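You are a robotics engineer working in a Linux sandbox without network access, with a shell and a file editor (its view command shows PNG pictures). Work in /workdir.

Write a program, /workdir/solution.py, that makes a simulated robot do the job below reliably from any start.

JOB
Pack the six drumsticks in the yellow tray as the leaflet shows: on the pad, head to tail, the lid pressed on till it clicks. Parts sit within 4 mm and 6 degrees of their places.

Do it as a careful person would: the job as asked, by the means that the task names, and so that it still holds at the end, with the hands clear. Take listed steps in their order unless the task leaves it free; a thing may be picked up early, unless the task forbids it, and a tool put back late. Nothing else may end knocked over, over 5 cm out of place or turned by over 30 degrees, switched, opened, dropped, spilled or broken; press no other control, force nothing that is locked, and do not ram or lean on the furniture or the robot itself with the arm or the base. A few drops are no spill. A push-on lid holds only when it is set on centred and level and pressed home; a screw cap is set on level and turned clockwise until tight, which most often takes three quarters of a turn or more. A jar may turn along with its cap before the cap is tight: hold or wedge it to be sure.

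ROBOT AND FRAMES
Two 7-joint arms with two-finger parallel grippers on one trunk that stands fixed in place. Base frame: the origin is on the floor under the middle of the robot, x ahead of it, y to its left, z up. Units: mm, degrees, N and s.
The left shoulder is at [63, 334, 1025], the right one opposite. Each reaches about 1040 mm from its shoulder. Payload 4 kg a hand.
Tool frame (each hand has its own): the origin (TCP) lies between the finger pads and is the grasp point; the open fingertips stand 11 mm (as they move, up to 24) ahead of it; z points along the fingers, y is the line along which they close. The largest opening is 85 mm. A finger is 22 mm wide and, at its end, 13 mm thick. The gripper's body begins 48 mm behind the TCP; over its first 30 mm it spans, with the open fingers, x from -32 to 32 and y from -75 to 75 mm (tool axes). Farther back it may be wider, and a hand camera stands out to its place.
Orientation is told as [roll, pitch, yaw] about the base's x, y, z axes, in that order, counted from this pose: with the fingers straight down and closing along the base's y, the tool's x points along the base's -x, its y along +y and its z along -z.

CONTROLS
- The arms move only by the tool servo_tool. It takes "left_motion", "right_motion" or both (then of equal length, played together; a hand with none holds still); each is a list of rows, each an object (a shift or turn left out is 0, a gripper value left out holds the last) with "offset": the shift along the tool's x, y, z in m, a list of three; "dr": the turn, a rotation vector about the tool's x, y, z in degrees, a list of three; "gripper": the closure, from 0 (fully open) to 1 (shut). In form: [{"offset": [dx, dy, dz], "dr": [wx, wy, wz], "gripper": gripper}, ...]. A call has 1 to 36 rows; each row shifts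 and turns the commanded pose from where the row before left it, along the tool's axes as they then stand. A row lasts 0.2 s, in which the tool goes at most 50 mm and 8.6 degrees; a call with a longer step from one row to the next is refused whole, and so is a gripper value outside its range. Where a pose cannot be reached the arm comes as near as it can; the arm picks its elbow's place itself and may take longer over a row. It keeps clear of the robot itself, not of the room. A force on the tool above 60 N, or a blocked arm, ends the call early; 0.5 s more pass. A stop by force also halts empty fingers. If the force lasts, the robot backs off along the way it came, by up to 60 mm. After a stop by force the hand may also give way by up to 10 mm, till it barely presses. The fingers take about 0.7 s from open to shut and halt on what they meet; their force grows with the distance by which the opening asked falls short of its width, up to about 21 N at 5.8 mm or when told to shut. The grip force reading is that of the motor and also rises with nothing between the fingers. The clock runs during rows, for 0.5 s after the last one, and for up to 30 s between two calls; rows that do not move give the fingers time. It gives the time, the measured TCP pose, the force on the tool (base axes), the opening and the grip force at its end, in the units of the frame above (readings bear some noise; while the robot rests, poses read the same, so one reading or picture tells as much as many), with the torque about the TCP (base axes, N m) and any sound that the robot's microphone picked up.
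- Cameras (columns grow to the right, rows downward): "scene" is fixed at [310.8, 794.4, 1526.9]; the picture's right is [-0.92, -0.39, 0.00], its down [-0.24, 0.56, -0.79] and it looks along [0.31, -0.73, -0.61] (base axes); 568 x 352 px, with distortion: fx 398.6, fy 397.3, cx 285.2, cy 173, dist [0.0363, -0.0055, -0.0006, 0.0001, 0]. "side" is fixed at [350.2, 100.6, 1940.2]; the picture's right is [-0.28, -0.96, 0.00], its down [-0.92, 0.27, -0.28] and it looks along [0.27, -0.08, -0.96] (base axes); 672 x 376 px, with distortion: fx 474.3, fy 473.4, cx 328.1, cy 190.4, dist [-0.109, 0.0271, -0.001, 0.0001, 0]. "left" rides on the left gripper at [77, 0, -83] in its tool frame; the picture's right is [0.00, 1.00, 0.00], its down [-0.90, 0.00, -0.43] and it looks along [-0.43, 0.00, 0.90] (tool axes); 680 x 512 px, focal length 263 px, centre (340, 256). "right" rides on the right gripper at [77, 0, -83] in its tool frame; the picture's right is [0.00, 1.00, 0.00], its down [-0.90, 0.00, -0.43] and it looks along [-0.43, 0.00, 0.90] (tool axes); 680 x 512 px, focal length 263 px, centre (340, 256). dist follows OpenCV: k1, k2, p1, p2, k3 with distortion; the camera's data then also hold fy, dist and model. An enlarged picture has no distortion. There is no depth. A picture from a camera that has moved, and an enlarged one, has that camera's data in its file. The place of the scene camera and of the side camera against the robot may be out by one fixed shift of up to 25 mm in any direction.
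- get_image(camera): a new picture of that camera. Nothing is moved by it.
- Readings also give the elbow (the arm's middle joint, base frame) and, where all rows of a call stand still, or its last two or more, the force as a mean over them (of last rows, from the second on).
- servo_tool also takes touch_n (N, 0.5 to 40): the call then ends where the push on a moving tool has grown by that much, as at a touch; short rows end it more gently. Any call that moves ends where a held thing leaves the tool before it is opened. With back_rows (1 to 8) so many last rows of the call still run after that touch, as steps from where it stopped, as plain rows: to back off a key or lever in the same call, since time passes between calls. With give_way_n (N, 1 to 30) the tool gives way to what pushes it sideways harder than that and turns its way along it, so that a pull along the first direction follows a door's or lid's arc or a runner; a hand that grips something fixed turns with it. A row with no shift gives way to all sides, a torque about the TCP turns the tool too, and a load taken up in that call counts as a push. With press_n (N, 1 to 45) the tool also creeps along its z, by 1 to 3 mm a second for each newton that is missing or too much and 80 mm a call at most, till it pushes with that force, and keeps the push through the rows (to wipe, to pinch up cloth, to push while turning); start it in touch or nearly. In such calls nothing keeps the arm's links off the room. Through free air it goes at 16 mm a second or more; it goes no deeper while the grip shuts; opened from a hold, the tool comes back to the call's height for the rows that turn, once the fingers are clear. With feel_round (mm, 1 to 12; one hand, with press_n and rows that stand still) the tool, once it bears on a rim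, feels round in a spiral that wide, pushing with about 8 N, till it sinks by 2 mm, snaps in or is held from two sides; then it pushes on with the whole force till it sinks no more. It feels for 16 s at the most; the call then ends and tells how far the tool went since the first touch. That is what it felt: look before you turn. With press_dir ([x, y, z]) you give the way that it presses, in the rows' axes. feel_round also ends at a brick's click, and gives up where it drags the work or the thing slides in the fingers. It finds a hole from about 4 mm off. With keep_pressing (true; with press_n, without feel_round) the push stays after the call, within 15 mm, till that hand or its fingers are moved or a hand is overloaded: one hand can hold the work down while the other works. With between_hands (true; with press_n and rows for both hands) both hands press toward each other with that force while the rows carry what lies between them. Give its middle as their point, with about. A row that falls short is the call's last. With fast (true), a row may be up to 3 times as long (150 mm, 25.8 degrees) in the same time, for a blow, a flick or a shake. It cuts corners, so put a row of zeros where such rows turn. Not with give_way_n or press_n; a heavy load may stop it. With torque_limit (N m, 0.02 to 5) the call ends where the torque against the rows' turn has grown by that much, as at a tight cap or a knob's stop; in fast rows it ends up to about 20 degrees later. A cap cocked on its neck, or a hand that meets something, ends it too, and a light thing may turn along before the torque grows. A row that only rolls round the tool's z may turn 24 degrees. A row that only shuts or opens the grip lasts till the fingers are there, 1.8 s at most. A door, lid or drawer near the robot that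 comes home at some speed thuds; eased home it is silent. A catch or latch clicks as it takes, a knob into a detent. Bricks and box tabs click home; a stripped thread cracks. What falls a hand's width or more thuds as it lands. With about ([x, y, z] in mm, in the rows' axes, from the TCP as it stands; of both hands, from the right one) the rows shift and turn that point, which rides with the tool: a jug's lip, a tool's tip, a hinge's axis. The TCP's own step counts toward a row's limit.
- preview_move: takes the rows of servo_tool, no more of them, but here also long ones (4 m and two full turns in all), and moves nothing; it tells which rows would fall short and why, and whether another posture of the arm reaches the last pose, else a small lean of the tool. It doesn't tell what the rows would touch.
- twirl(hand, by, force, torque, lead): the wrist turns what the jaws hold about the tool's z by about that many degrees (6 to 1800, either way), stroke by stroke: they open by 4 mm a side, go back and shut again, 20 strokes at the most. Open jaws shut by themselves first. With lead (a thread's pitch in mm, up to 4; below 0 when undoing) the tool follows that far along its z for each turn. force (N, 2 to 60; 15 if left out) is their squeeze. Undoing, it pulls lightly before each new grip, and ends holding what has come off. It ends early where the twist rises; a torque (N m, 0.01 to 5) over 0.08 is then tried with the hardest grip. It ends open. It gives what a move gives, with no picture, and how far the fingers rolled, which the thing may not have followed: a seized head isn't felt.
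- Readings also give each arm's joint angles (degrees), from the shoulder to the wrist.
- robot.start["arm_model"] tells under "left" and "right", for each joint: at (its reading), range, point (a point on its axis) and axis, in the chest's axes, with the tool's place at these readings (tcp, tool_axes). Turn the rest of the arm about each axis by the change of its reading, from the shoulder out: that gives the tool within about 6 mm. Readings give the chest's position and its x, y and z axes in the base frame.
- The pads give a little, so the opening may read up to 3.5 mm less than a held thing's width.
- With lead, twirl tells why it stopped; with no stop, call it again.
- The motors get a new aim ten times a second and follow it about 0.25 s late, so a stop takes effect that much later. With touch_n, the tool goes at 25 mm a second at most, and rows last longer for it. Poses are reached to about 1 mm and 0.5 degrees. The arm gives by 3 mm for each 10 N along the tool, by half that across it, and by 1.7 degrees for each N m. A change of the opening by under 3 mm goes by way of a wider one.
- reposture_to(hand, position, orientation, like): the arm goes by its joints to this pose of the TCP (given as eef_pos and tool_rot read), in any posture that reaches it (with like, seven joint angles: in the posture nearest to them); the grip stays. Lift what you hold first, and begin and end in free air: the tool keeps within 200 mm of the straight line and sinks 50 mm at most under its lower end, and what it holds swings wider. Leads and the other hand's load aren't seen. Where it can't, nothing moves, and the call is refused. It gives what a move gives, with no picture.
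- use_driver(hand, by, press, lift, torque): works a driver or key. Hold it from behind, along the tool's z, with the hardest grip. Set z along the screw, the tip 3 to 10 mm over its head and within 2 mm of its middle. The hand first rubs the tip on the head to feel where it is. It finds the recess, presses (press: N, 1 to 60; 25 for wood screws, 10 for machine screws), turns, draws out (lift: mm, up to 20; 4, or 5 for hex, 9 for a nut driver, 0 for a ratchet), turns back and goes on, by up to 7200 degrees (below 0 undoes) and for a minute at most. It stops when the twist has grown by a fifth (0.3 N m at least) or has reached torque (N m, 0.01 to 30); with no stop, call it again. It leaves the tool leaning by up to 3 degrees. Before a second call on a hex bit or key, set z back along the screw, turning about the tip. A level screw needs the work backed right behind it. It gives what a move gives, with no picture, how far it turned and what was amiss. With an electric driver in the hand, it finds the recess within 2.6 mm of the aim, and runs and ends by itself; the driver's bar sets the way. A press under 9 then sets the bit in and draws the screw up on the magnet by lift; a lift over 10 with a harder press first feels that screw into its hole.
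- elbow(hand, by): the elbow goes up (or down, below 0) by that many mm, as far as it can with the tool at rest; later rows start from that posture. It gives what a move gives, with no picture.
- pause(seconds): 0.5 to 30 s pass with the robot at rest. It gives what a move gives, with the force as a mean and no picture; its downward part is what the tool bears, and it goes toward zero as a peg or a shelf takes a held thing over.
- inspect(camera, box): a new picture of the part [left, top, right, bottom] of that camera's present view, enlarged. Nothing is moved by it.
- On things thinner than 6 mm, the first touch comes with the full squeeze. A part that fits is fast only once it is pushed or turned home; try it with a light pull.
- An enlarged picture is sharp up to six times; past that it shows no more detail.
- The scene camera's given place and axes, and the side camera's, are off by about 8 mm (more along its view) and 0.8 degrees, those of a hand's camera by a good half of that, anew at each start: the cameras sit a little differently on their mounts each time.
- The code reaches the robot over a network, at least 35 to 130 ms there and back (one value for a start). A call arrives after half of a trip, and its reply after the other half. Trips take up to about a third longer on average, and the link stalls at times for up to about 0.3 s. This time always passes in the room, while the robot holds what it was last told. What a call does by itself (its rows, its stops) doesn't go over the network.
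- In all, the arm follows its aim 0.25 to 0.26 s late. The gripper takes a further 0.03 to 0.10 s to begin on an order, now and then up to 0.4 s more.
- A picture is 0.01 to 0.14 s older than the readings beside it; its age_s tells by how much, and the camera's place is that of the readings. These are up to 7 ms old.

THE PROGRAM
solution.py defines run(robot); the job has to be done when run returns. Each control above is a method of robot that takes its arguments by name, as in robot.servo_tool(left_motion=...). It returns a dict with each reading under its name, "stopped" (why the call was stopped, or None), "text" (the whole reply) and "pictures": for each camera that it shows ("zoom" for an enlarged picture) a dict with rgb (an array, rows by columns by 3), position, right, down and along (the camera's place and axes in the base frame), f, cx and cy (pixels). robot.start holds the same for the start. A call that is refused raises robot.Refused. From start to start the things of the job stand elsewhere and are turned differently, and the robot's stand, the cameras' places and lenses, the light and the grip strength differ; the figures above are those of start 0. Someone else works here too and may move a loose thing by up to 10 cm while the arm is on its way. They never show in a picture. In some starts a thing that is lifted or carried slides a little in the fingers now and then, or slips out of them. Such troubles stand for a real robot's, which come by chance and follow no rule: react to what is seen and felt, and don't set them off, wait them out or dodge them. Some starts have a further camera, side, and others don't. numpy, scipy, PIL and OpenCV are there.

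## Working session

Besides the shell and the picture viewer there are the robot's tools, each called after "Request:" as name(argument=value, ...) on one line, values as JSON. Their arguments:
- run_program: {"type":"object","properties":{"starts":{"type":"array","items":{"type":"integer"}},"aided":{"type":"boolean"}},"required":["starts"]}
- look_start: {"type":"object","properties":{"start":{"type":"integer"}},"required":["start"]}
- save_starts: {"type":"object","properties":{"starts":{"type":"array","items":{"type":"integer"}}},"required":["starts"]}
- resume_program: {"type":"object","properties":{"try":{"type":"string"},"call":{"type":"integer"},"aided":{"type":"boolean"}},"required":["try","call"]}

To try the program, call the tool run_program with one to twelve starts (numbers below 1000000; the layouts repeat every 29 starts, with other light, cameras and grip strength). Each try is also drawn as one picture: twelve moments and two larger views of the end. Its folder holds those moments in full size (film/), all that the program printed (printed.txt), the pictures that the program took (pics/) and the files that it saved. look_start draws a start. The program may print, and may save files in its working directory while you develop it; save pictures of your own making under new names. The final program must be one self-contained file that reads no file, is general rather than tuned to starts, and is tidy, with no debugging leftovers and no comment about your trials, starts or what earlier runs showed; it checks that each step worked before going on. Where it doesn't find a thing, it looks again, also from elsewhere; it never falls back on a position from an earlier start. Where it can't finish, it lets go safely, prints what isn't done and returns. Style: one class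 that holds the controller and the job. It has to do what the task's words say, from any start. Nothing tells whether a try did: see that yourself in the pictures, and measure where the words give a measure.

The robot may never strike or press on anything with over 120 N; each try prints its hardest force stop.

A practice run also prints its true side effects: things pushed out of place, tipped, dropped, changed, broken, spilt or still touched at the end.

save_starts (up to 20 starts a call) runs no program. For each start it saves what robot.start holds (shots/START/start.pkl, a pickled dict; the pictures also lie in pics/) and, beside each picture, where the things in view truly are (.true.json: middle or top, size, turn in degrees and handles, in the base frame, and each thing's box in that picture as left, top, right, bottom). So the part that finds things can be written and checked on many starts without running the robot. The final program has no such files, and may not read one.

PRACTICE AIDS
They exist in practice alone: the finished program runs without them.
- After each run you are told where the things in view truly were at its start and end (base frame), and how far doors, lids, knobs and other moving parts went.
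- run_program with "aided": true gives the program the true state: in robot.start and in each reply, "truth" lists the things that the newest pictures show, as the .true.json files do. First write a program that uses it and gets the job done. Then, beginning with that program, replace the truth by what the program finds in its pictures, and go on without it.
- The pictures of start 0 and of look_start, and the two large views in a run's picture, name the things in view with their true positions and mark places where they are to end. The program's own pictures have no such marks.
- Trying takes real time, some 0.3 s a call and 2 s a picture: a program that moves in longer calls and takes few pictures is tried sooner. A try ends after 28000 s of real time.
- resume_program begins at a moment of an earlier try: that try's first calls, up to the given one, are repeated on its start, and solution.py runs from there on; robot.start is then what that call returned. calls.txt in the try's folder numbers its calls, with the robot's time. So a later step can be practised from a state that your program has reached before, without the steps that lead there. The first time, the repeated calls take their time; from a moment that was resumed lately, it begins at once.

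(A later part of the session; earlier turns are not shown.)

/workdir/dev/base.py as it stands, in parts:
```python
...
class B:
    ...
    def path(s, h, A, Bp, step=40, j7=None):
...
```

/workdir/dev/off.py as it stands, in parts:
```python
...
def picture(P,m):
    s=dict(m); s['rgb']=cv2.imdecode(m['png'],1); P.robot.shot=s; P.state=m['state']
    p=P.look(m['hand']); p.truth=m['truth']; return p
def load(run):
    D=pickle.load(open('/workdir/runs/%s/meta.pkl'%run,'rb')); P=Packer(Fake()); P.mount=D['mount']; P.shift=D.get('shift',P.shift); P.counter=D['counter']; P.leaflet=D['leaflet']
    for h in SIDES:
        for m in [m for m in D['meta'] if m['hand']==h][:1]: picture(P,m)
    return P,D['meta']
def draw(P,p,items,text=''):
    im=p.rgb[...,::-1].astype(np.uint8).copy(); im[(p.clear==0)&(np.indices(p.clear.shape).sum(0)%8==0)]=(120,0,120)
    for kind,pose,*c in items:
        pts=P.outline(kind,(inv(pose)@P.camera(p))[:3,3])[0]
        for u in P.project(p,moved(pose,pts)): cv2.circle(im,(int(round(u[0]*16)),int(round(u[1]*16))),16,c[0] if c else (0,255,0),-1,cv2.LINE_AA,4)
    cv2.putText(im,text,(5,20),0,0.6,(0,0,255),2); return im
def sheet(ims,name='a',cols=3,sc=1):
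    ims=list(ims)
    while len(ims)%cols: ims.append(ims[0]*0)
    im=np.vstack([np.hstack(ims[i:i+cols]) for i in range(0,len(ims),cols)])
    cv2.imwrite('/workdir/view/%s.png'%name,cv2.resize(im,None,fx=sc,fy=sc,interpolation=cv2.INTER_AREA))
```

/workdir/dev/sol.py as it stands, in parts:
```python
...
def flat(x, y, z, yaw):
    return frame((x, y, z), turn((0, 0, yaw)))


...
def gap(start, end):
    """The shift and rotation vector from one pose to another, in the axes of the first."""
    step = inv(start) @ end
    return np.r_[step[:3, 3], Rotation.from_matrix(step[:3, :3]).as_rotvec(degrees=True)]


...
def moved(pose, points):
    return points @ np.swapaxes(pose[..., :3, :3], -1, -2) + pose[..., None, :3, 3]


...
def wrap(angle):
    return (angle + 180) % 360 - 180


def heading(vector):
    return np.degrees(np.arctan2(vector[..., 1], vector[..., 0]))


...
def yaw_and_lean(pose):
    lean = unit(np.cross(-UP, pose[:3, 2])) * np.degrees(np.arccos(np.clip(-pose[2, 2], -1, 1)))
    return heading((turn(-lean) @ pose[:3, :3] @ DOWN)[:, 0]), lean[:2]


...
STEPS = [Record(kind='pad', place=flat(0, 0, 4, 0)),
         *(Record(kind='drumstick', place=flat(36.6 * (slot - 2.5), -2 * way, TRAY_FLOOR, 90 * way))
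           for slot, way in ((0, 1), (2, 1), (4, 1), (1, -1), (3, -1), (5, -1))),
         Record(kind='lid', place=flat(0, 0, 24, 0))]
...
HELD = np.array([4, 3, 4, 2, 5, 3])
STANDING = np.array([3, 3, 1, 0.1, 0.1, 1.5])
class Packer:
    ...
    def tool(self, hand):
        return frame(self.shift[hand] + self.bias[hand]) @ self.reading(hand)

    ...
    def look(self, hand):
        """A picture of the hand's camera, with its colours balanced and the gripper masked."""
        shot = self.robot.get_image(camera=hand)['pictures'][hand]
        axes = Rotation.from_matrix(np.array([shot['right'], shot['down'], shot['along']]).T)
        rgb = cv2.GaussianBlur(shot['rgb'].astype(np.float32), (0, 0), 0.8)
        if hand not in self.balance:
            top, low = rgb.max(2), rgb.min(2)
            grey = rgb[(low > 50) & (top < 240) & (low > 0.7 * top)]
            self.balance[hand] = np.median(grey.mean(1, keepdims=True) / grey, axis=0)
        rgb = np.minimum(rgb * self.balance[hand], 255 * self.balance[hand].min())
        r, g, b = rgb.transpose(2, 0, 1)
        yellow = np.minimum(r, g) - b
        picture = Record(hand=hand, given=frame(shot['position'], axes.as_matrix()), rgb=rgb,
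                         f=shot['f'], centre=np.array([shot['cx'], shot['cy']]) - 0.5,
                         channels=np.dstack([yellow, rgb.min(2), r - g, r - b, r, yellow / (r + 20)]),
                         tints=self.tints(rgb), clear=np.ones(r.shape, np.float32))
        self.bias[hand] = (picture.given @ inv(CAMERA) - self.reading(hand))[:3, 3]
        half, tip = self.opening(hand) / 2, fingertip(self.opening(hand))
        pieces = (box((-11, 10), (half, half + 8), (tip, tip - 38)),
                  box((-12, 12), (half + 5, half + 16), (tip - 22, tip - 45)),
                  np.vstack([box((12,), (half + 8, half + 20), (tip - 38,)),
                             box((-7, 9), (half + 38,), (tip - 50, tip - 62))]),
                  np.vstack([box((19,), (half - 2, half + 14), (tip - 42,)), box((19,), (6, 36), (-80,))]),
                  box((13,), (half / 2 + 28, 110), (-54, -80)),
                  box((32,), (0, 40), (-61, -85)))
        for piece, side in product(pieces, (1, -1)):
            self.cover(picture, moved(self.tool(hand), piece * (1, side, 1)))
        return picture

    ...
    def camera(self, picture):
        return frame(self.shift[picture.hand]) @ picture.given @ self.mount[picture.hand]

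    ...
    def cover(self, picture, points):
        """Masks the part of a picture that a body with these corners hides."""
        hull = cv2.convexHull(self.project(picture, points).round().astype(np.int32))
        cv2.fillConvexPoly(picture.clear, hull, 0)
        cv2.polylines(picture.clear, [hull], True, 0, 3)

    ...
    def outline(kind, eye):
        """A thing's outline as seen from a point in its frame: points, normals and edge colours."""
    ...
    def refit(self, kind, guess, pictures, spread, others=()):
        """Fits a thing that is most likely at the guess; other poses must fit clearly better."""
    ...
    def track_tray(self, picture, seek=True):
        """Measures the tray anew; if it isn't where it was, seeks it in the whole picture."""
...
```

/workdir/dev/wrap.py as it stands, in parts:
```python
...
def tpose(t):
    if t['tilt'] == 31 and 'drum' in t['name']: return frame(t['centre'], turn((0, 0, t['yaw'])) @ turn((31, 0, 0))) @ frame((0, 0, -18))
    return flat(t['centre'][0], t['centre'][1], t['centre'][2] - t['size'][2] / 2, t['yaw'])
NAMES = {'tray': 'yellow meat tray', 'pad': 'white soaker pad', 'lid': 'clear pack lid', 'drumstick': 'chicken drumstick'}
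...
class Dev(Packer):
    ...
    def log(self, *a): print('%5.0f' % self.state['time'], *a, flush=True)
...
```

View /workdir/view/a.png

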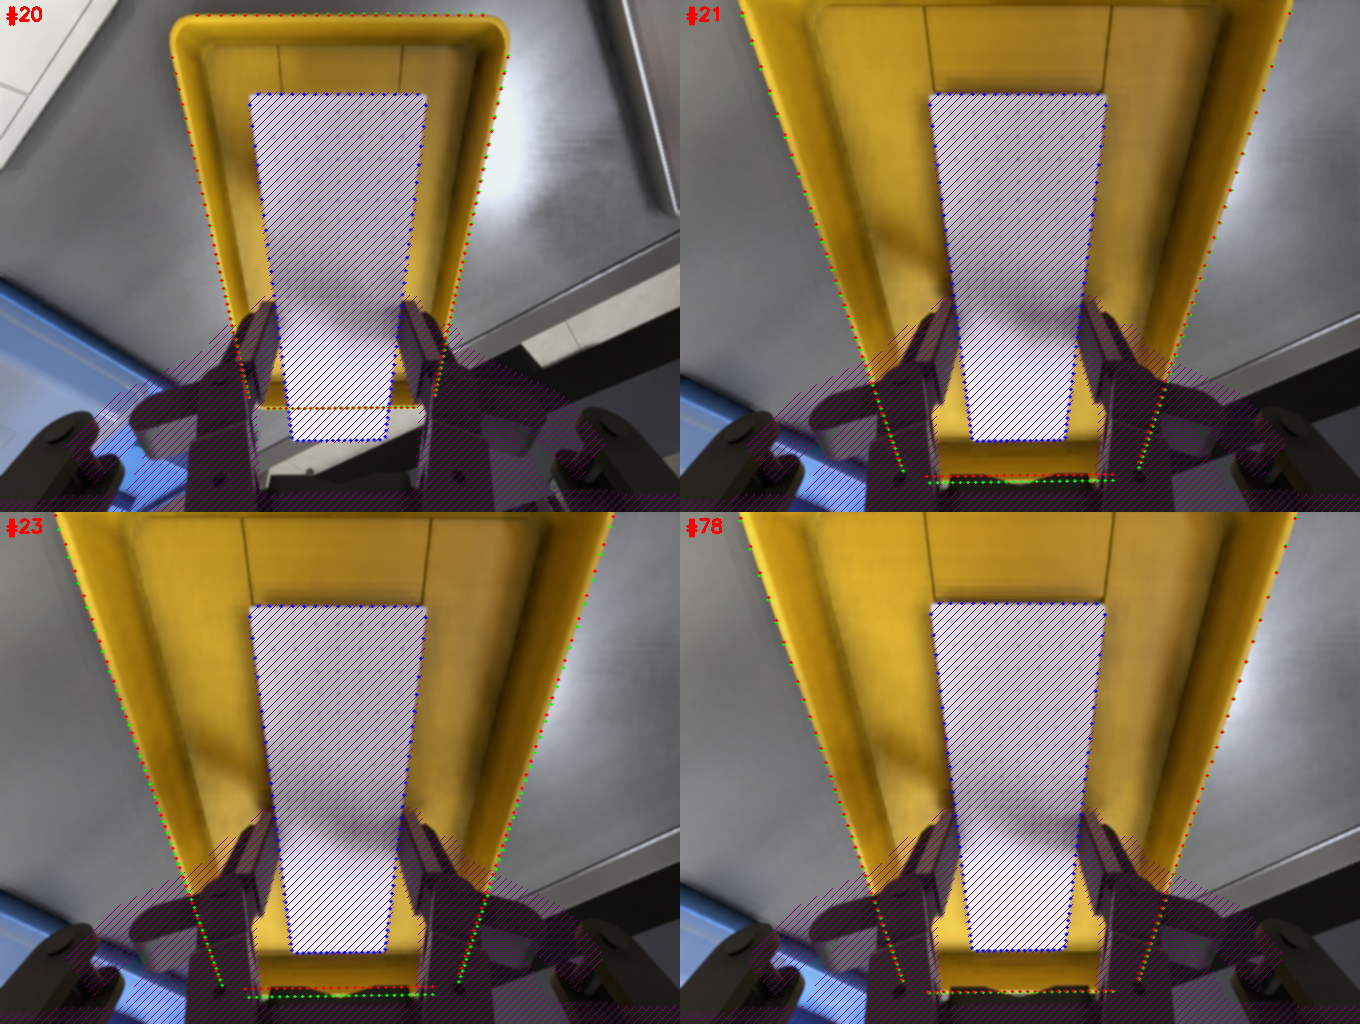

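```bash
cd /workdir && for r in runs/014_*; do echo $r; grep calib $r/log.txt | cut -c7-120;  grep truly $r/log.txt | tail -1; done; awk '$1>=518 && $1<=570' runs/014_start0/log.txt | cut -c1-170
```

```text
runs/014_start0
calib right True [-2.84, -3.11, 12.72, -0.09, -0.09, 0.09] [615.6  26.3 838.6] 141.7
calib left True [-0.0, -2.82, 1.44, 0.16, 0.49, 0.12] [617.1  26.8 839.8] 141.7
  717   truly (-0.8 -0.6 -0.5 -0.0) (1.8 -0.3 0.0 -1.0) (2.7 -1.3 0.0 -1.0) (0.9 -0.5 0.0 0.0) (-1.9 -0.2 0.0 -0.0) (-1.4 0.6 0.0 -1.0) (-1.6 0.8 0.0 -0.0)
runs/014_start1
calib right True [2.39, 0.77, 5.3, -0.48, 0.24, 0.09] [629.1 102.1 838.8] 119.2
calib left True [3.68, 2.94, 7.0, 0.02, 0.41, -0.08] [630.4 102.6 839.7] 119.2
  491   truly (0.0 0.0 -0.5 0.0) (0.0 -0.7 0.0 0.0) (0.8 -0.8 0.0 0.0) (1.1 0.3 0.0 0.0) (-0.6 1.3 0.0 -0.0) (-1.4 -0.8 0.0 -0.0) (0.0 1.5 0.0 -0.0)
runs/014_start16
calib right True [-0.31, -2.51, -3.25, -0.18, -0.28, 0.03] [641.2  57.3 837.7] 106.3
calib left True [-3.78, -3.53, 12.8, 0.12, -0.33, 0.41] [639.5  57.8 839.6] 106.3
  516   truly (2.2 0.4 -0.5 0.0) (1.8 2.2 0.0 0.0) (-0.0 -0.0 0.0 1.0) (1.5 -1.1 0.0 -1.0) (-1.3 -0.3 0.0 -1.0) (-1.3 -0.7 0.0 1.0) (-1.2 -1.1 0.0 2.0)
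runs/014_start2
calib right True [-0.38, 2.14, 5.18, -0.45, 0.42, 0.35] [717.   96.3 839.5] 85.0
calib left True [-4.39, -3.78, -4.87, -0.34, 0.4, 0.29] [718.   97.5 840.1] 85.0
  499   truly (0.1 -1.0 -0.5 -0.0) (0.0 -0.3 0.0 0.0) (0.4 -0.4 0.0 0.0) (-0.2 -0.5 0.0 1.0) (-0.2 -0.5 0.0 -0.0) (0.3 0.6 0.0 -0.0) (-1.0 0.6 0.0 -0.0)
runs/014_start23
calib right True [3.82, -0.4, 0.91, 0.48, -0.22, -0.27] [626.3 215.5 838.8] 168.1
calib left True [0.01, 0.96, -4.18, -0.09, 0.19, -0.09] [627.2 216.9 840. ] 168.1
  424   truly (0.2 -1.0 -0.5 -0.0) (-1.6 -2.3 0.0 1.0) (0.2 -0.3 0.0 1.0) (0.5 -0.6 0.0 0.0) (-1.7 -0.1 0.0 -0.0) (-0.8 -0.5 0.0 -0.0) (-2.0 -0.3 0.0 -0.0)
runs/014_start3
calib right True [2.14, -2.94, -6.14, 0.19, -0.04, -0.04] [631.4  28.6 838.9] 133.9
calib left True [-6.01, -1.46, -2.78, -0.45, 0.64, -0.33] [630.   28.7 840.4] 133.9
  538   truly (-0.7 0.7 -0.5 -0.0) (-1.0 0.4 0.0 1.0) (1.7 0.1 0.0 1.0) (0.8 0.4 0.0 1.0) (0.1 -0.3 0.0 -0.0) (-0.5 0.8 0.0 -0.0) (-1.0 0.4 0.0 -0.0)
runs/014_start5
calib right True [3.74, 4.79, -3.32, 0.11, -0.05, -0.34] [575.    8.3 839.6] 99.7
calib left True [-0.0, -2.75, -1.21, -0.07, -0.11, 0.57] [576.9   8.1 839. ] 98.9
  372   truly (-0.2 -1.0 -0.5 -0.0) (1.3 -0.3 0.0 0.0) (2.8 -0.2 0.0 1.0) (-0.5 0.6 0.0 0.0) (-0.2 2.6 0.0 -1.0) (-0.4 -1.7 0.0 1.0) (-0.9 -0.9 0.0 1.0)
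runs/014_start9
calib right True [-0.5, -5.73, -4.32, 0.41, 0.13, -0.16] [629.7  14.4 838.3] 18.9
calib left True [4.58, 1.18, -10.0, 0.11, -0.13, 0.22] [630.8  16.  840. ] 18.8
  461   truly (0.0 -0.0 -0.5 -0.0) (-0.6 -0.7 0.0 0.0) (0.9 0.1 0.0 0.0) (0.5 1.5 0.0 0.0) (-0.1 -0.4 0.0 -0.0) (-0.4 -0.6 0.0 -0.0) (-1.2 -2.6 0.0 1.0)
  518   pick True w 45.1 20.5
  521     #83 check_load drumstick sup 0.78 view 0.88 moved [-0.4 -0.9  0.3  0.1  0.2  0.2] true-err [-1.3  0.5  1.   0.3  0.3  0.1] tilt 0
  521     #83 track_tray tray sup 0.97 view 0.62 moved [ 0.3  0.4  0.1  0.  -0.   0. ] true-err [ 0.5 -0.1 -0.2  0.  -0.  -0.2] tilt 0
  526     #84 check_load drumstick sup 0.81 view 0.88 moved [-0.3  0.1  0.4 -0.   0.4  0.1] true-err [-1.  -0.2  1.4  0.1  0.4 -0.4] tilt 1
  526     #84 track_tray tray sup 0.86 view 0.48 moved [-0.   0.5 -0.  -0.  -0.   0. ] true-err [ 0.5  0.4 -0.2 -0.  -0.  -0.1] tilt 0
  532     #85 check_load drumstick sup 0.86 view 0.87 moved [-0.1  0.   0.1 -0.   0.2  0. ] true-err [-1.3  0.4  1.2  0.1  0.1 -0.2] tilt 1
  532     #85 track_tray tray sup 0.85 view 0.52 moved [ 1.1  0.2 -0.1 -0.  -0.   0. ] true-err [ 0.3  0.8 -0.3 -0.  -0.  -0.1] tilt 0
  532   let go [-91.9  -2.5  18.4] J [16.8, 64.0, -34.3, 34.0, 28.2, 78.2, 16.4]
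  536     #86 track_tray tray sup 0.97 view 0.97 moved [ 0.1 -0.7 -0.   0.  -0.  -0. ] true-err [ 0.4  0.1 -0.2  0.  -0.  -0.2] tilt 0
  536   review #86 [0, 1] (0.85 0.5 0.4 0.7 0.0 -0.2)
  536   truly (-0.8 -0.6 -0.5 -0.0) (1.8 -0.3 0.0 -1.0)
  536 == step 2 drumstick right at [ 578. -381.  845.] slopes [ 0. -0.] flip 0 lean [0. 5.] cost 28 
  541     #87 refind drumstick sup 0.91 view 1.00 moved [-0.6  0.3 -0.5 -0.  -0.   0. ] true-err [-0.  -1.   0.3 -0.  -0.   0.2] tilt 0
  548     #88 refind drumstick sup 0.87 view 1.00 moved [-0.3 -0.1  0.1  0.  -0.1  0.1] true-err [-0.3 -1.1  0.4  0.  -0.1  0.3] tilt 0
  552   pick True w 44.6 20.8
  555     #89 check_load drumstick sup 0.79 view 0.87 moved [-0.9 -0.   0.3 -0.   0.5 -0.5] true-err [-1.6  0.  -0.1  0.1  0.4  0.4] tilt 1
  555     #89 track_tray tray sup 0.95 view 0.70 moved [ 0.2  0.4 -0.  -0.  -0.  -0.1] true-err [ 0.5  0.5 -0.3 -0.  -0.  -0.3] tilt 0
  560     #90 check_load drumstick sup 0.82 view 0.87 moved [-0.2  0.1  0.3 -0.   0.1 -0.2] true-err [-1.5 -0.3  1.3 -0.3  0.   0.4] tilt 0
  560     #90 track_tray tray sup 0.91 view 0.72 moved [ 0.   0.1  0.  -0.  -0.   0. ] true-err [ 0.6  0.6 -0.2 -0.  -0.  -0.2] tilt 0
  562     #91 check_load drumstick sup 0.80 view 0.87 moved [-0.2 -0.   0.1 -0.   0.   0. ] true-err [-0.9  0.4  0.9  0.2 -0.2 -0.1] tilt 1
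  562     #91 track_tray tray sup 0.91 view 0.72 moved [ 0.   0.3  0.  -0.  -0.   0. ] true-err [ 0.6  0.9 -0.2 -0.  -0.  -0.2] tilt 0
  565   STOP stopped in row 1 (right hand): the force on the tool changed by as much as  [-0.6 -0.7  1.6] [0.2, -0.1, -0.4]
  565     #92 check_load drumstick sup 0.81 view 0.87 moved [-0.2  0.  -0.1 -0.   0.2  0.1] true-err [-1.9 -0.1  1.2  0.   0.3 -0.2] tilt 1
  565     #92 track_tray tray sup 0.92 view 0.70 moved [ 0.  -0.1 -0.  -0.  -0.   0. ] true-err [ 0.6  0.8 -0.3 -0.  -0.  -0.2] tilt 0
  565   let go [-18.1  -1.3   8.5] J [22.5, 62.4, -32.7, 38.4, 28.1, 79.9, 10.5]
  570     #93 track_tray tray sup 0.98 view 0.98 moved [-0.1 -1.2  0.   0.   0.  -0. ] true-err [ 0.5 -0.4 -0.2  0.   0.  -0.2] tilt 0
  570   review #93 [0, 1, 2] (0.91 0.4 0.7 0.5 -0.0 -0.3) (0.92 2.5 -0.5 0.6 0.0 0.3)
  570   truly (-0.8 -0.6 -0.5 -0.0) (1.8 -0.3 0.0 -1.0) (3.5 -0.7 0.0 0.0)
  570 == step 3 drumstick right at [ 574. -294.  844.] slopes [0. 0.] flip 0 lean [ 0. -0.] cost 20 
```

```bash
cd /workdir && cat > dev/stat.py <<'E'
import re,sys,glob,numpy as np,collections
np.set_printoptions(suppress=True,precision=2,linewidth=200)
S=collections.defaultdict(list)
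for f in sorted(sum([glob.glob('runs/%s_*/log.txt'%a) for a in sys.argv[1:]],[])):
    flip=None; last={}
    for l in open(f):
        m=re.search(r'== step (\d) (\w+).* flip (-?\d+)',l)
        if m: step=int(m[1]); flip=abs(int(m[3]))
        m=re.search(r'#\d+ (\w+) (\w+) sup ([\d.]+).*true-err \[(.*?)\]',l)
        if m and float(m[3])>.6:
            v=np.array(m[4].split(),float)
            if abs(v).max()<5: S[m[1],m[2],flip if m[2]=='drumstick' else ''].append(v); last[m[1]]=v
        if 'let go' in l and 0<step<7:
            S['LAST load','',flip].append(last['check_load']); S['LAST tray','',step>3].append(last['track_tray'])
for k in sorted(S,key=str): a=np.array(S[k]); print(k,len(a),'mean',a.mean(0),'sd',a.std(0))
E
python dev/stat.py 014
```

```text
('LAST load', '', 0) 30 mean [-0.69 -0.17  1.16 -0.03  0.08  0.12] sd [0.89 0.76 0.76 0.2  0.33 0.3 ]
('LAST load', '', 180) 27 mean [-0.28  0.07  0.1  -0.02  0.11  0.15] sd [0.84 0.52 0.68 0.17 0.24 0.35]
('LAST tray', '', False) 28 mean [ 0.33  0.84 -0.23  0.    0.    0.2 ] sd [0.6  1.42 0.38 0.   0.   0.26]
('LAST tray', '', True) 29 mean [ 0.4   0.31 -0.12  0.    0.    0.13] sd [0.62 1.07 0.53 0.   0.   0.3 ]
('check_load', 'drumstick', 0) 115 mean [-0.48 -0.15  1.02 -0.    0.14  0.12] sd [0.89 0.67 0.74 0.22 0.38 0.31]
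('check_load', 'drumstick', 180) 86 mean [-0.19  0.14  0.    0.    0.12  0.14] sd [0.99 0.58 0.67 0.22 0.43 0.37]
('check_load', 'lid', '') 17 mean [ 0.32 -0.52  0.04 -0.06 -0.01 -0.12] sd [0.49 1.05 0.75 0.21 0.37 0.35]
('check_load', 'pad', '') 76 mean [ 0.4  -0.08 -0.17 -0.02  0.01 -0.09] sd [0.52 0.72 0.51 0.19 0.22 0.29]
('find', 'drumstick', 0) 5 mean [ 0.5   0.08 -0.7   0.06 -0.12  0.2 ] sd [0.71 0.59 0.36 0.05 0.26 0.32]
('find', 'drumstick', 180) 1 mean [ 1.  -0.2  2.3 -0.4 -0.7  0.1] sd [0. 0. 0. 0. 0. 0.]
('find', 'drumstick', None) 47 mean [-0.22  0.28  0.71  0.08  0.07  0.07] sd [1.15 1.07 0.75 0.19 0.74 0.46]
('find', 'lid', '') 8 mean [-0.67  1.07  0.55  1.51  0.33  0.06] sd [0.64 1.42 0.33 0.38 0.2  0.33]
('find', 'pad', '') 9 mean [ 0.2  -0.17  0.07 -1.28 -0.39  0.01] sd [0.64 1.17 0.87 0.99 0.31 0.23]
('refind', 'drumstick', 0) 67 mean [ 0.15 -0.16  0.48  0.01  0.13  0.22] sd [0.89 0.81 0.77 0.09 0.26 0.27]
('refind', 'drumstick', 180) 55 mean [-0.03  0.39 -0.16 -0.01 -0.07  0.33] sd [0.72 0.71 0.68 0.03 0.23 0.27]
('refind', 'lid', '') 16 mean [-0.42 -0.42  0.88 -0.1   0.23 -0.09] sd [0.46 0.63 0.6  0.21 0.2  0.17]
('refind', 'pad', '') 34 mean [ 0.43 -0.44  0.19 -0.41 -0.1  -0.06] sd [0.56 0.7  0.47 1.16 0.11 0.17]
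('track_tray', 'tray', '') 351 mean [ 0.4   0.27 -0.19 -0.    0.    0.11] sd [0.61 1.09 0.43 0.01 0.   0.28]
```

```bash
cd /workdir/dev && cat > t15.py <<'E'
import sys,glob,os
exec(open('off.py').read())
rows=[]
for run in sorted(os.path.basename(d) for a in sys.argv[1:] for d in glob.glob('../runs/%s_*'%a)):
    P,meta=load(run)
    for a,b in zip(meta,meta[1:]):
        if a['load'] and a['load']['kind']=='drumstick' and not b['load'] and b['caller']=='views':
            try:
                Ta=[tpose(t) for t in a['truth'] if t['name']==NAMES['tray']][0]
                Tb=[tpose(t) for t in b['truth'] if t['name']==NAMES['tray']][0]
            except IndexError: continue
            if abs(wrap(heading(Ta[:,0])-heading(a['tray'][:,0])))>90: Ta=Ta@flat(0,0,0,180); Tb=Tb@flat(0,0,0,180)
            picture(P,a); tool=P.tool(a['hand']); est=tool@a['load']['held']
            D=lambda m:[tpose(t) for t in m['truth'] if t['name']==NAMES['drumstick']]
            A=min(D(a),key=lambda T:norm(T[:3,3]-est[:3,3])); B=min(D(b),key=lambda T:norm(T[:3,3]-est[:3,3]))
            i=min(range(1,7),key=lambda i:norm(gap(Ta@STEPS[i].place,A)))
            ea,eb,ee=gap(Ta@STEPS[i].place,A),gap(Tb@STEPS[i].place,B),gap(a['tray']@STEPS[i].place,est)
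            y,l=yaw_and_lean(inv(a['load']['held']))
            if norm(eb[:3])<8: rows.append([i,*ee[:3],*ea[:3],*eb[:2],*(eb-ea)[:2],abs(y)>90,*l])
rows=np.array(rows,float)
print('step est-xyz true-xyz after-xy drift-xy flip lean')
for i in range(1,7): r=rows[rows[:,0]==i]; print(len(r),r.mean(0),'\n   sd',r.std(0))
print(rows[np.argsort(rows[:,0],kind='stable')])
E
python t15.py 014
```

```text
step est-xyz true-xyz after-xy drift-xy flip lean
12 [ 1.   0.   0.1  7.5  1.6  0.   6.1  1.1 -0.3 -0.5 -0.4  0.1  1.7  9.4] 
   sd [0.  0.5 0.7 3.2 0.9 0.9 3.7 1.2 1.3 0.6 0.8 0.3 2.4 6. ]
8 [ 2.   0.2 -0.1  1.1  1.2 -0.1  0.1  1.6 -0.3  0.4 -0.1  0.4  0.   8.3] 
   sd [0.  0.4 0.3 0.7 1.4 0.3 0.3 1.3 0.3 0.6 0.3 0.5 0.2 9.1]
8 [ 3.  -0.1  0.1  1.2  0.7  0.   0.5  0.4  0.1 -0.2  0.1  0.4 -3.7  8. ] 
   sd [ 0.   0.3  0.3  0.6  0.6  0.7  0.5  0.8  0.7  0.4  0.2  0.5  5.4 12.1]
8 [ 4.  -0.  -0.1  6.1  0.1  0.4  5.5 -0.9  0.4 -0.9  0.   0.8 -0.   2. ] 
   sd [ 0.   0.4  0.2  0.9  0.7  0.2  0.7  0.7  0.9  0.3  0.9  0.4  0.2 12.5]
9 [ 5.  -0.1 -0.1  5.7  0.1 -0.1  5.2 -0.7 -0.7 -0.7 -0.6  0.7  0.6 -5.1] 
   sd [0.  0.3 0.4 2.3 0.4 0.7 2.4 0.5 1.1 0.5 1.2 0.5 1.6 7.3]
9 [ 6.   0.1  0.   8.3 -0.3  0.2  7.7 -1.5 -0.4 -1.2 -0.6  0.7  1.6 -5.9] 
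   sd [ 0.   0.4  0.5  2.   1.4  0.6  2.1  1.2  1.3  0.6  1.3  0.5  3.3 10.4]
[[  1.   -0.2  -0.8  11.3   1.8  -0.3  10.    1.8  -0.3   0.    0.    0.    0.3   9.3]
 [  1.    0.1  -0.2   9.8   0.   -0.7   9.    0.   -0.7   0.    0.    0.    0.1  14.5]
 [  1.   -0.3  -0.1   8.8   2.2  -0.    6.    1.9  -1.   -0.3  -1.    0.   -0.1   4.4]
 [  1.    0.3   0.3   3.    3.2  -0.3   1.    2.2  -0.   -1.    0.3   0.    4.9   9.6]
 [  1.    1.1   0.3   2.9   2.5   0.9   1.    2.5   0.9   0.    0.    0.    5.1   9.5]
 [  1.   -0.5   0.    3.2   2.2  -0.    1.    2.2  -0.    0.   -0.    0.    5.    9.3]
 [  1.    0.3   2.    3.2   1.8   2.2   1.    1.8   2.2   0.    0.    0.    5.1  19.5]
 [  1.    0.6   0.   10.5   2.   -0.1  10.    1.1  -1.2  -0.9  -1.1   0.    0.1  14.5]
 [  1.   -0.2  -0.4   9.6   0.1  -0.9   8.   -1.4  -3.3  -1.5  -2.4   0.   -0.1  -1.2]
 [  1.   -0.5   0.6   9.4   1.1   1.1   9.    0.4   0.4  -0.7  -0.7   0.   -0.3  14.6]
 [  1.   -0.3  -0.    9.4   1.1  -1.2   9.    1.3  -0.3   0.2   1.    0.    0.1   9.9]
 [  1.   -0.1  -0.4   9.    0.7  -0.1   8.   -0.6  -0.7  -1.3  -0.6   1.   -0.2  -1.4]
 [  2.    0.8  -0.2   1.6   3.5  -0.7   0.    3.5  -0.7   0.    0.    0.    0.1   4.4]
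 [  2.   -0.5   0.1   1.7  -0.1  -0.4   0.    0.8  -0.8   0.9  -0.5   0.    0.1  18.9]
 [  2.    0.4  -0.6   0.8  -0.   -0.    0.   -0.   -0.    0.    0.    1.   -0.2  10.1]
 [  2.    0.5  -0.4   1.3   1.4  -0.3   0.    1.4  -0.3   0.    0.    0.   -0.3  25.3]
 [  2.    0.    0.2  -0.   -1.    0.5   0.    0.2  -0.3   1.2  -0.8   1.    0.4  -0.4]
 [  2.    0.1   0.1   1.9   1.7   0.1   0.    3.1   0.1   1.4   0.    0.    0.3   9.8]
 [  2.    0.6  -0.1   1.5   2.8  -0.2   1.    2.8  -0.2   0.    0.    0.   -0.1  -0.6]
 [  2.   -0.1  -0.2  -0.2   0.9   0.1   0.    0.9   0.1   0.    0.    1.   -0.1  -1.4]
 [  3.    0.2   0.3   0.5   0.9  -0.5   0.    0.9  -0.5   0.    0.    1.    0.1  -0.1]
 [  3.    0.    0.3   1.3   1.1   0.3   1.    1.1   0.3   0.    0.    0.    0.2 -10.3]
 [  3.   -0.2  -0.4   2.7   1.8  -0.2   1.    1.8  -0.2   0.    0.    0.    0.2  14.4]
 [  3.   -0.5   0.1   1.   -0.2  -0.5   0.   -0.2  -0.5   0.    0.    0.  -14.5  25.4]
 [  3.   -0.2  -0.3   1.5   0.5  -0.6   0.    0.5  -0.6   0.    0.    0.   -0.   25.1]
 [  3.    0.3   0.1   1.    0.1  -0.3   1.   -0.6   0.4  -0.7   0.7   1.  -10.1  10.3]
 [  3.   -0.2   0.3   0.5   0.5   0.5   1.   -0.5   0.6  -1.    0.2   1.   -0.1  -0.5]
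 [  3.   -0.5   0.5   1.2   0.5   1.5   0.    0.5   1.5   0.    0.    0.   -5.2  -0. ]
 [  4.    0.   -0.1   7.2  -1.1   0.4   7.   -1.9  -0.2  -0.8  -0.6   1.    0.2  -0.4]
 [  4.   -0.    0.3   6.    0.2   0.8   6.   -1.1   0.4  -1.3  -0.4   1.    0.3  -4.8]
 [  4.    0.5  -0.4   6.4   0.8   0.1   5.   -0.1   0.4  -1.    0.3   1.   -0.    0.3]
 [  4.   -0.6  -0.3   4.6  -0.3   0.5   5.   -1.3   0.4  -1.   -0.1   1.   -0.2 -17.5]
 [  4.   -0.8   0.2   6.6  -0.7   0.1   5.   -1.7  -0.1  -1.   -0.2   0.    0.1  29.6]
 [  4.    0.5  -0.3   4.9   0.8   0.4   5.   -0.6   0.4  -1.4  -0.    1.   -0.2  -0. ]
 [  4.   -0.2   0.    5.6   0.5   0.5   5.   -0.2   2.6  -0.7   2.1   1.   -0.3   0. ]
 [  4.    0.1   0.1   7.3   0.2   0.5   6.   -0.1  -0.4  -0.3  -0.9   0.   -0.1   9. ]
 [  5.    0.2   0.1   6.3   0.    0.5   6.   -1.4   0.6  -1.4   0.2   1.   -0.1  -0.3]
 [  5.   -0.3  -0.6   5.7  -0.6  -1.3   6.   -1.4  -0.8  -0.9   0.5   1.    0.1  -9.5]
 [  5.   -0.3   0.1   5.3  -0.   -0.    4.   -0.6  -2.   -0.6  -1.9   1.    0.3  -0.2]
 [  5.    0.   -0.4   1.8   0.3   0.6   2.    0.3   0.6   0.    0.    0.   -0.3 -19.4]
 [  5.   -0.   -0.3   5.8   0.2  -0.3   5.   -0.8  -0.5  -1.   -0.2   0.    0.2 -15.5]
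 [  5.   -0.2   0.2   7.5   0.3   0.1   7.   -0.5   0.8  -0.7   0.7   1.    0.1   0.3]
 [  5.    0.8   0.5   7.1   1.    1.1   7.   -0.4  -1.7  -1.5  -2.8   1.   -0.2   0.2]
 [  5.   -0.2  -0.2   9.2  -0.4  -0.6   9.   -1.   -2.5  -0.7  -1.9   1.    5.1   0.4]
 [  5.   -0.5  -0.6   2.1  -0.4  -0.6   1.   -0.4  -0.6   0.    0.    0.   -0.1  -1.3]
 [  6.   -0.1   0.4   7.7  -0.2   0.7   8.   -1.6   0.8  -1.4   0.2   1.   -0.   -0.4]
 [  6.    0.4  -0.8  10.7   1.8   0.6   9.    0.    1.5  -1.8   0.9   0.    0.2 -12.9]
 [  6.   -0.3   0.6  10.2  -0.7   0.8   9.   -1.2  -1.1  -0.6  -1.9   1.   -0.4  -5.6]
 [  6.    1.   -0.5   9.4   1.   -0.2   9.   -1.    0.6  -2.1   0.8   1.    0.1 -18.9]
 [  6.    0.4   0.    9.3  -0.1   0.1   9.   -2.   -0.3  -2.   -0.4   1.    0.1  -9.7]
 [  6.    0.2  -0.3   5.8  -3.8  -1.1   5.   -4.5  -1.8  -0.7  -0.7   0.    4.9 -20. ]
 [  6.   -0.4  -0.1   4.2  -0.3  -0.3   3.   -1.    0.4  -0.7   0.7   0.    0.1  -1.3]
 [  6.    0.2   0.5   8.9  -0.6   1.    9.   -0.9  -0.9  -0.3  -2.    1.   -0.1   0.2]
 [  6.   -0.4   0.3   8.8  -0.3   0.2   8.   -1.2  -2.6  -1.   -2.8   1.    9.9  15.3]]
```

```bash
cd /workdir && cat > dev/stat2.py <<'E'
import re,sys,glob,numpy as np,collections
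np.set_printoptions(suppress=True,precision=2,linewidth=200)
S=collections.defaultdict(list)
for f in sorted(sum([glob.glob('runs/%s_*/log.txt'%a) for a in sys.argv[1:]],[])):
    k=0; kind=None; R=[]
    for l in open(f):
        m=re.search(r'== step (\d) (\w+).* flip (-?\d+)',l)
        if m: step=int(m[1]); flip=abs(int(m[3])); k=0; kind=m[2]
        if 'let go' in l: k=100
        m=re.search(r'track_tray tray sup ([\d.]+).*true-err \[(.*?)\]',l)
        if m:
            v=np.array(m[2].split(),float)[[0,1,5]]
            if abs(v).max()<5: S[kind if k<100 else 'review',min(k,2) if k<100 else ''].append(v)
            k+=1
        if ' review #' in l: est=[np.array(x.split(),float) for x in re.findall(r'\((.*?)\)',l)]
        if 'truly' in l:
            tr=[np.array(x.split()[:4],float) for x in re.findall(r'\((.*?)\)',l)]
            if len(tr)==1: S['pad err',''].append(est[0][1:4]-tr[0][:3])
            else:
                for i,(e,t) in enumerate(zip(est,tr[1:])):
                    if norm if False else np.linalg.norm(t[:2])<5 and e[0]>.5: S['review err',i>2].append(e[1:4]-t[:3]); R.append(e[1:4]-t[:3])
    print(f,np.mean(R,0),np.abs(R).max(0))
for k in sorted(S,key=str): a=np.array(S[k]); print(k,len(a),'mean',a.mean(0),'sd',a.std(0),'max',abs(a).max(0))
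E
python dev/stat2.py 014
```

```text
runs/014_start0/log.txt [-0.55  0.21  0.41] [1.4 1.  0.7]
runs/014_start1/log.txt [-0.06  0.01  0.36] [0.7 0.9 0.8]
runs/014_start16/log.txt [ 0.14 -0.04  0.68] [1.1 1.1 1.4]
runs/014_start2/log.txt [-0.13  0.12  0.28] [1.  0.8 0.7]
runs/014_start23/log.txt [0.2  0.09 0.39] [1.3 0.8 0.6]
runs/014_start3/log.txt [-0.01 -0.13  0.15] [1.6 0.7 0.5]
runs/014_start5/log.txt [-0.16 -0.11  0.3 ] [0.7 0.7 0.7]
runs/014_start9/log.txt [-0.09 -0.1   0.33] [0.8 1.2 1. ]
('drumstick', 0) 56 mean [0.46 0.26 0.11] sd [0.64 1.   0.28] max [2.2 2.3 0.8]
('drumstick', 1) 56 mean [0.36 0.42 0.14] sd [0.6  1.13 0.27] max [1.9 3.  0.7]
('drumstick', 2) 94 mean [0.45 0.59 0.18] sd [0.7  1.35 0.28] max [2.1 3.5 0.9]
('lid', 0) 8 mean [ 0.33 -0.09  0.16] sd [0.34 0.77 0.24] max [0.8 1.4 0.6]
('lid', 1) 8 mean [ 0.49 -0.19  0.15] sd [0.33 0.76 0.28] max [0.9 1.5 0.7]
('lid', 2) 1 mean [ 0.6 -1.3 -0.1] sd [0. 0. 0.] max [0.6 1.3 0.1]
('pad err', '') 12 mean [-0.12  0.11  0.48] sd [0.32 0.4  0.38] max [0.6 0.8 1.2]
('pad', 0) 17 mean [ 0.32 -0.38 -0.06] sd [0.47 0.63 0.22] max [1.9 1.1 0.3]
('pad', 1) 7 mean [ 0.6  -0.06  0.04] sd [0.6  0.89 0.12] max [1.9 1.1 0.3]
('pad', 2) 32 mean [ 0.19 -0.33 -0.12] sd [0.52 0.67 0.2 ] max [1.9 1.6 0.3]
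('review err', False) 140 mean [-0.03  0.04  0.45] sd [0.56 0.36 0.28] max [1.6 1.  1.4]
('review err', True) 59 mean [-0.15 -0.13  0.16] sd [0.44 0.47 0.22] max [1.1 1.2 0.6]
('review', '') 72 mean [0.4  0.31 0.12] sd [0.56 0.78 0.27] max [1.9 1.9 0.8]
```

```bash
cd /workdir/dev && cat > t16.py <<'E'
import sys,glob,os,collections
exec(open('off.py').read())
np.set_printoptions(precision=2)
S=collections.defaultdict(list)
for run in sorted(os.path.basename(d) for a in sys.argv[1:] for d in glob.glob('../runs/%s_*'%a)):
    P,meta=load(run); R=[]
    for a,b in zip(meta,meta[1:]):
        if a['load'] and a['load']['kind']=='drumstick' and not b['load'] and b['caller']=='views':
            try: Ta=[tpose(t) for t in a['truth'] if t['name']==NAMES['tray']][0]
            except IndexError: continue
            if abs(wrap(heading(Ta[:,0])-heading(a['tray'][:,0])))>90: Ta=Ta@flat(0,0,0,180)
            p=picture(P,a); P.tray=a['tray']; est=P.tool(a['hand'])@a['load']['held']; kind='drumstick'
            fit=P.refit(kind,est,[p],HELD)
            P.cover(p, moved(fit.pose, P.outline(kind, (inv(fit.pose) @ P.camera(p))[:3, 3])[0]))
            ft=P.refit('tray',P.tray,[p],STANDING); P.track_tray(p,False)
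            A=min([tpose(t) for t in a['truth'] if t['name']==NAMES['drumstick']],key=lambda T:norm(T[:3,3]-est[:3,3]))
            e=gap(inv(Ta)@A,inv(P.tray)@fit.pose)[:3]; el=gap(A,fit.pose)[:3]; et=gap(A,P.tray@inv(Ta)@A)[:2]
            y,l=yaw_and_lean(inv(a['load']['held'])); S[abs(y)>90].append(np.r_[e,el,et]); R.append((a['n'] if 'n' in a else meta.index(a) if 0 else [i for i,m in enumerate(meta) if m is a][0],int(abs(y)>90),*e[:2].round(1),*el[:1].round(1),*et[:1].round(1)))
    print(run,*['#%d f%d %.1f %.1f (%.1f %.1f)'%r for r in R if abs(r[2])>1.4 or abs(r[3])>1.4],sep=' | ')
for k in S: a=np.array(S[k]); print(k,len(a),'rel xyz, load xyz, tray xy: mean',a.mean(0),'sd',a.std(0))
E
python t16.py 014; sed -i 's/box((32,), (0, 40), (-61, -85)))/box((32,), (0, 40), (-57, -85)))/' sol.py; python t16.py 014
```

```text
014_start0 | #85 f0 -2.3 0.7 (-1.3 1.0) | #92 f0 -2.8 0.5 (-1.9 0.9)
014_start1 | #63 f0 -1.6 0.1 (-1.6 -0.0)
014_start16 | #29 f0 -2.7 -0.6 (-0.0 2.7) | #43 f0 -3.0 -0.0 (-0.2 2.8) | #51 f0 -1.7 -0.9 (0.5 2.2) | #59 f0 -2.7 -0.1 (0.4 3.1) | #67 f0 -2.2 -0.1 (0.3 2.5) | #96 f0 -1.5 -0.3 (-0.5 1.0)
014_start2 | #29 f0 -2.1 -0.0 (-1.6 0.5)
014_start23
014_start3 | #38 f0 -1.9 -0.4 (-0.1 1.8) | #49 f0 -2.0 0.0 (0.9 2.9) | #87 f0 2.6 0.6 (-1.8 -4.3)
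014_start5 | #30 f0 -2.0 1.2 (-1.5 0.5) | #37 f0 -2.4 0.2 (-1.9 0.5)
014_start9
False 29 rel xyz, load xyz, tray xy: mean [-1.23 -0.    1.36 -0.72 -0.23  1.21  0.51 -0.22] sd [1.19 0.49 0.65 0.9  0.73 0.71 1.64 0.73]
True 25 rel xyz, load xyz, tray xy: mean [-0.15 -0.19  0.36 -0.25  0.05  0.12 -0.1   0.24] sd [0.48 0.35 0.52 0.85 0.47 0.69 0.79 0.52]
014_start0 | #85 f0 -2.3 0.7 (-1.3 1.0) | #92 f0 -2.8 0.5 (-1.9 0.9)
014_start1 | #63 f0 -1.6 0.1 (-1.6 -0.0)
014_start16 | #29 f0 -2.8 -0.6 (0.0 2.8) | #43 f0 -2.9 -0.0 (-0.1 2.8) | #51 f0 -1.6 -0.9 (0.6 2.2) | #59 f0 -2.6 -0.1 (0.5 3.1) | #67 f0 -2.3 -0.1 (0.2 2.5)
014_start2 | #29 f0 -2.1 -0.0 (-1.6 0.5)
014_start23
014_start3 | #38 f0 -1.9 -0.5 (-0.1 1.8) | #49 f0 -2.0 0.0 (0.9 2.9) | #87 f0 2.6 0.6 (-1.8 -4.3)
014_start5 | #30 f0 -2.0 1.2 (-1.5 0.5) | #37 f0 -2.2 0.2 (-1.7 0.5)
014_start9
False 29 rel xyz, load xyz, tray xy: mean [-1.22 -0.    1.38 -0.7  -0.23  1.23  0.52 -0.22] sd [1.17 0.5  0.68 0.91 0.73 0.72 1.65 0.74]
True 25 rel xyz, load xyz, tray xy: mean [-0.15 -0.19  0.36 -0.25  0.05  0.12 -0.1   0.24] sd [0.48 0.35 0.52 0.85 0.47 0.69 0.79 0.52]
```

```bash
cd /workdir/dev && cat > t14.py <<'E'
import sys
exec(open('off.py').read())
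ims=[]
for a in sys.argv[1:]:
  run,ns=a.split(':'); P,meta=load(run)
  for n in map(int,ns.split(',')):
    m=meta[n]; p=picture(P,m); P.tray=m['tray']
    T=[tpose(t) for t in p.truth if t['name']==NAMES['tray']][0]
    items=[]
    if m['load']:
        L=m['load']; pose=P.tool(m['hand'])@L['held']; f=P.refit(L['kind'],pose,[p],HELD)
        P.cover(p, moved(f.pose, P.outline(L['kind'], (inv(f.pose) @ P.camera(p))[:3, 3])[0])); items.append((L['kind'],f.pose,(255,0,0)))
    f=P.refit('tray',P.tray,[p],STANDING); f0=P.fit('tray',P.tray,[p],STANDING/4)
    print(n,round(f.support,2),round(f0.support,2),gap(P.tray,f.pose),np.diag(f0.weight))
    ims.append(draw(P,p,items+[('tray',T,(0,255,0)),('tray',f.pose,(0,0,255))],'%s #%d'%(run,n)))
sheet(ims,cols=2)
E
python t14.py 014_start16:29,43 014_start3:87 014_start0:92
```

```text
29 0.77 0.77 [-0.5  0.2  0.1  0.  -0.   0.1] [9.7 0.5 1.5 1.2 2.4 6.4]
43 0.96 0.96 [-0.5  0.2  0.   0.   0.   0.1] [7.2 0.8 0.9 0.7 0.3 5.1]
87 0.8 0.73 [ 0.2 -1.5  1.5 -0.  -0.   0.1] [ 8.7  0.6  6.7  6.6 12.1  7.1]
92 0.92 0.92 [ 0.  -0.1 -0.  -0.  -0.   0. ] [10.2  3.  26.  13.2 55.4  4.9]
```

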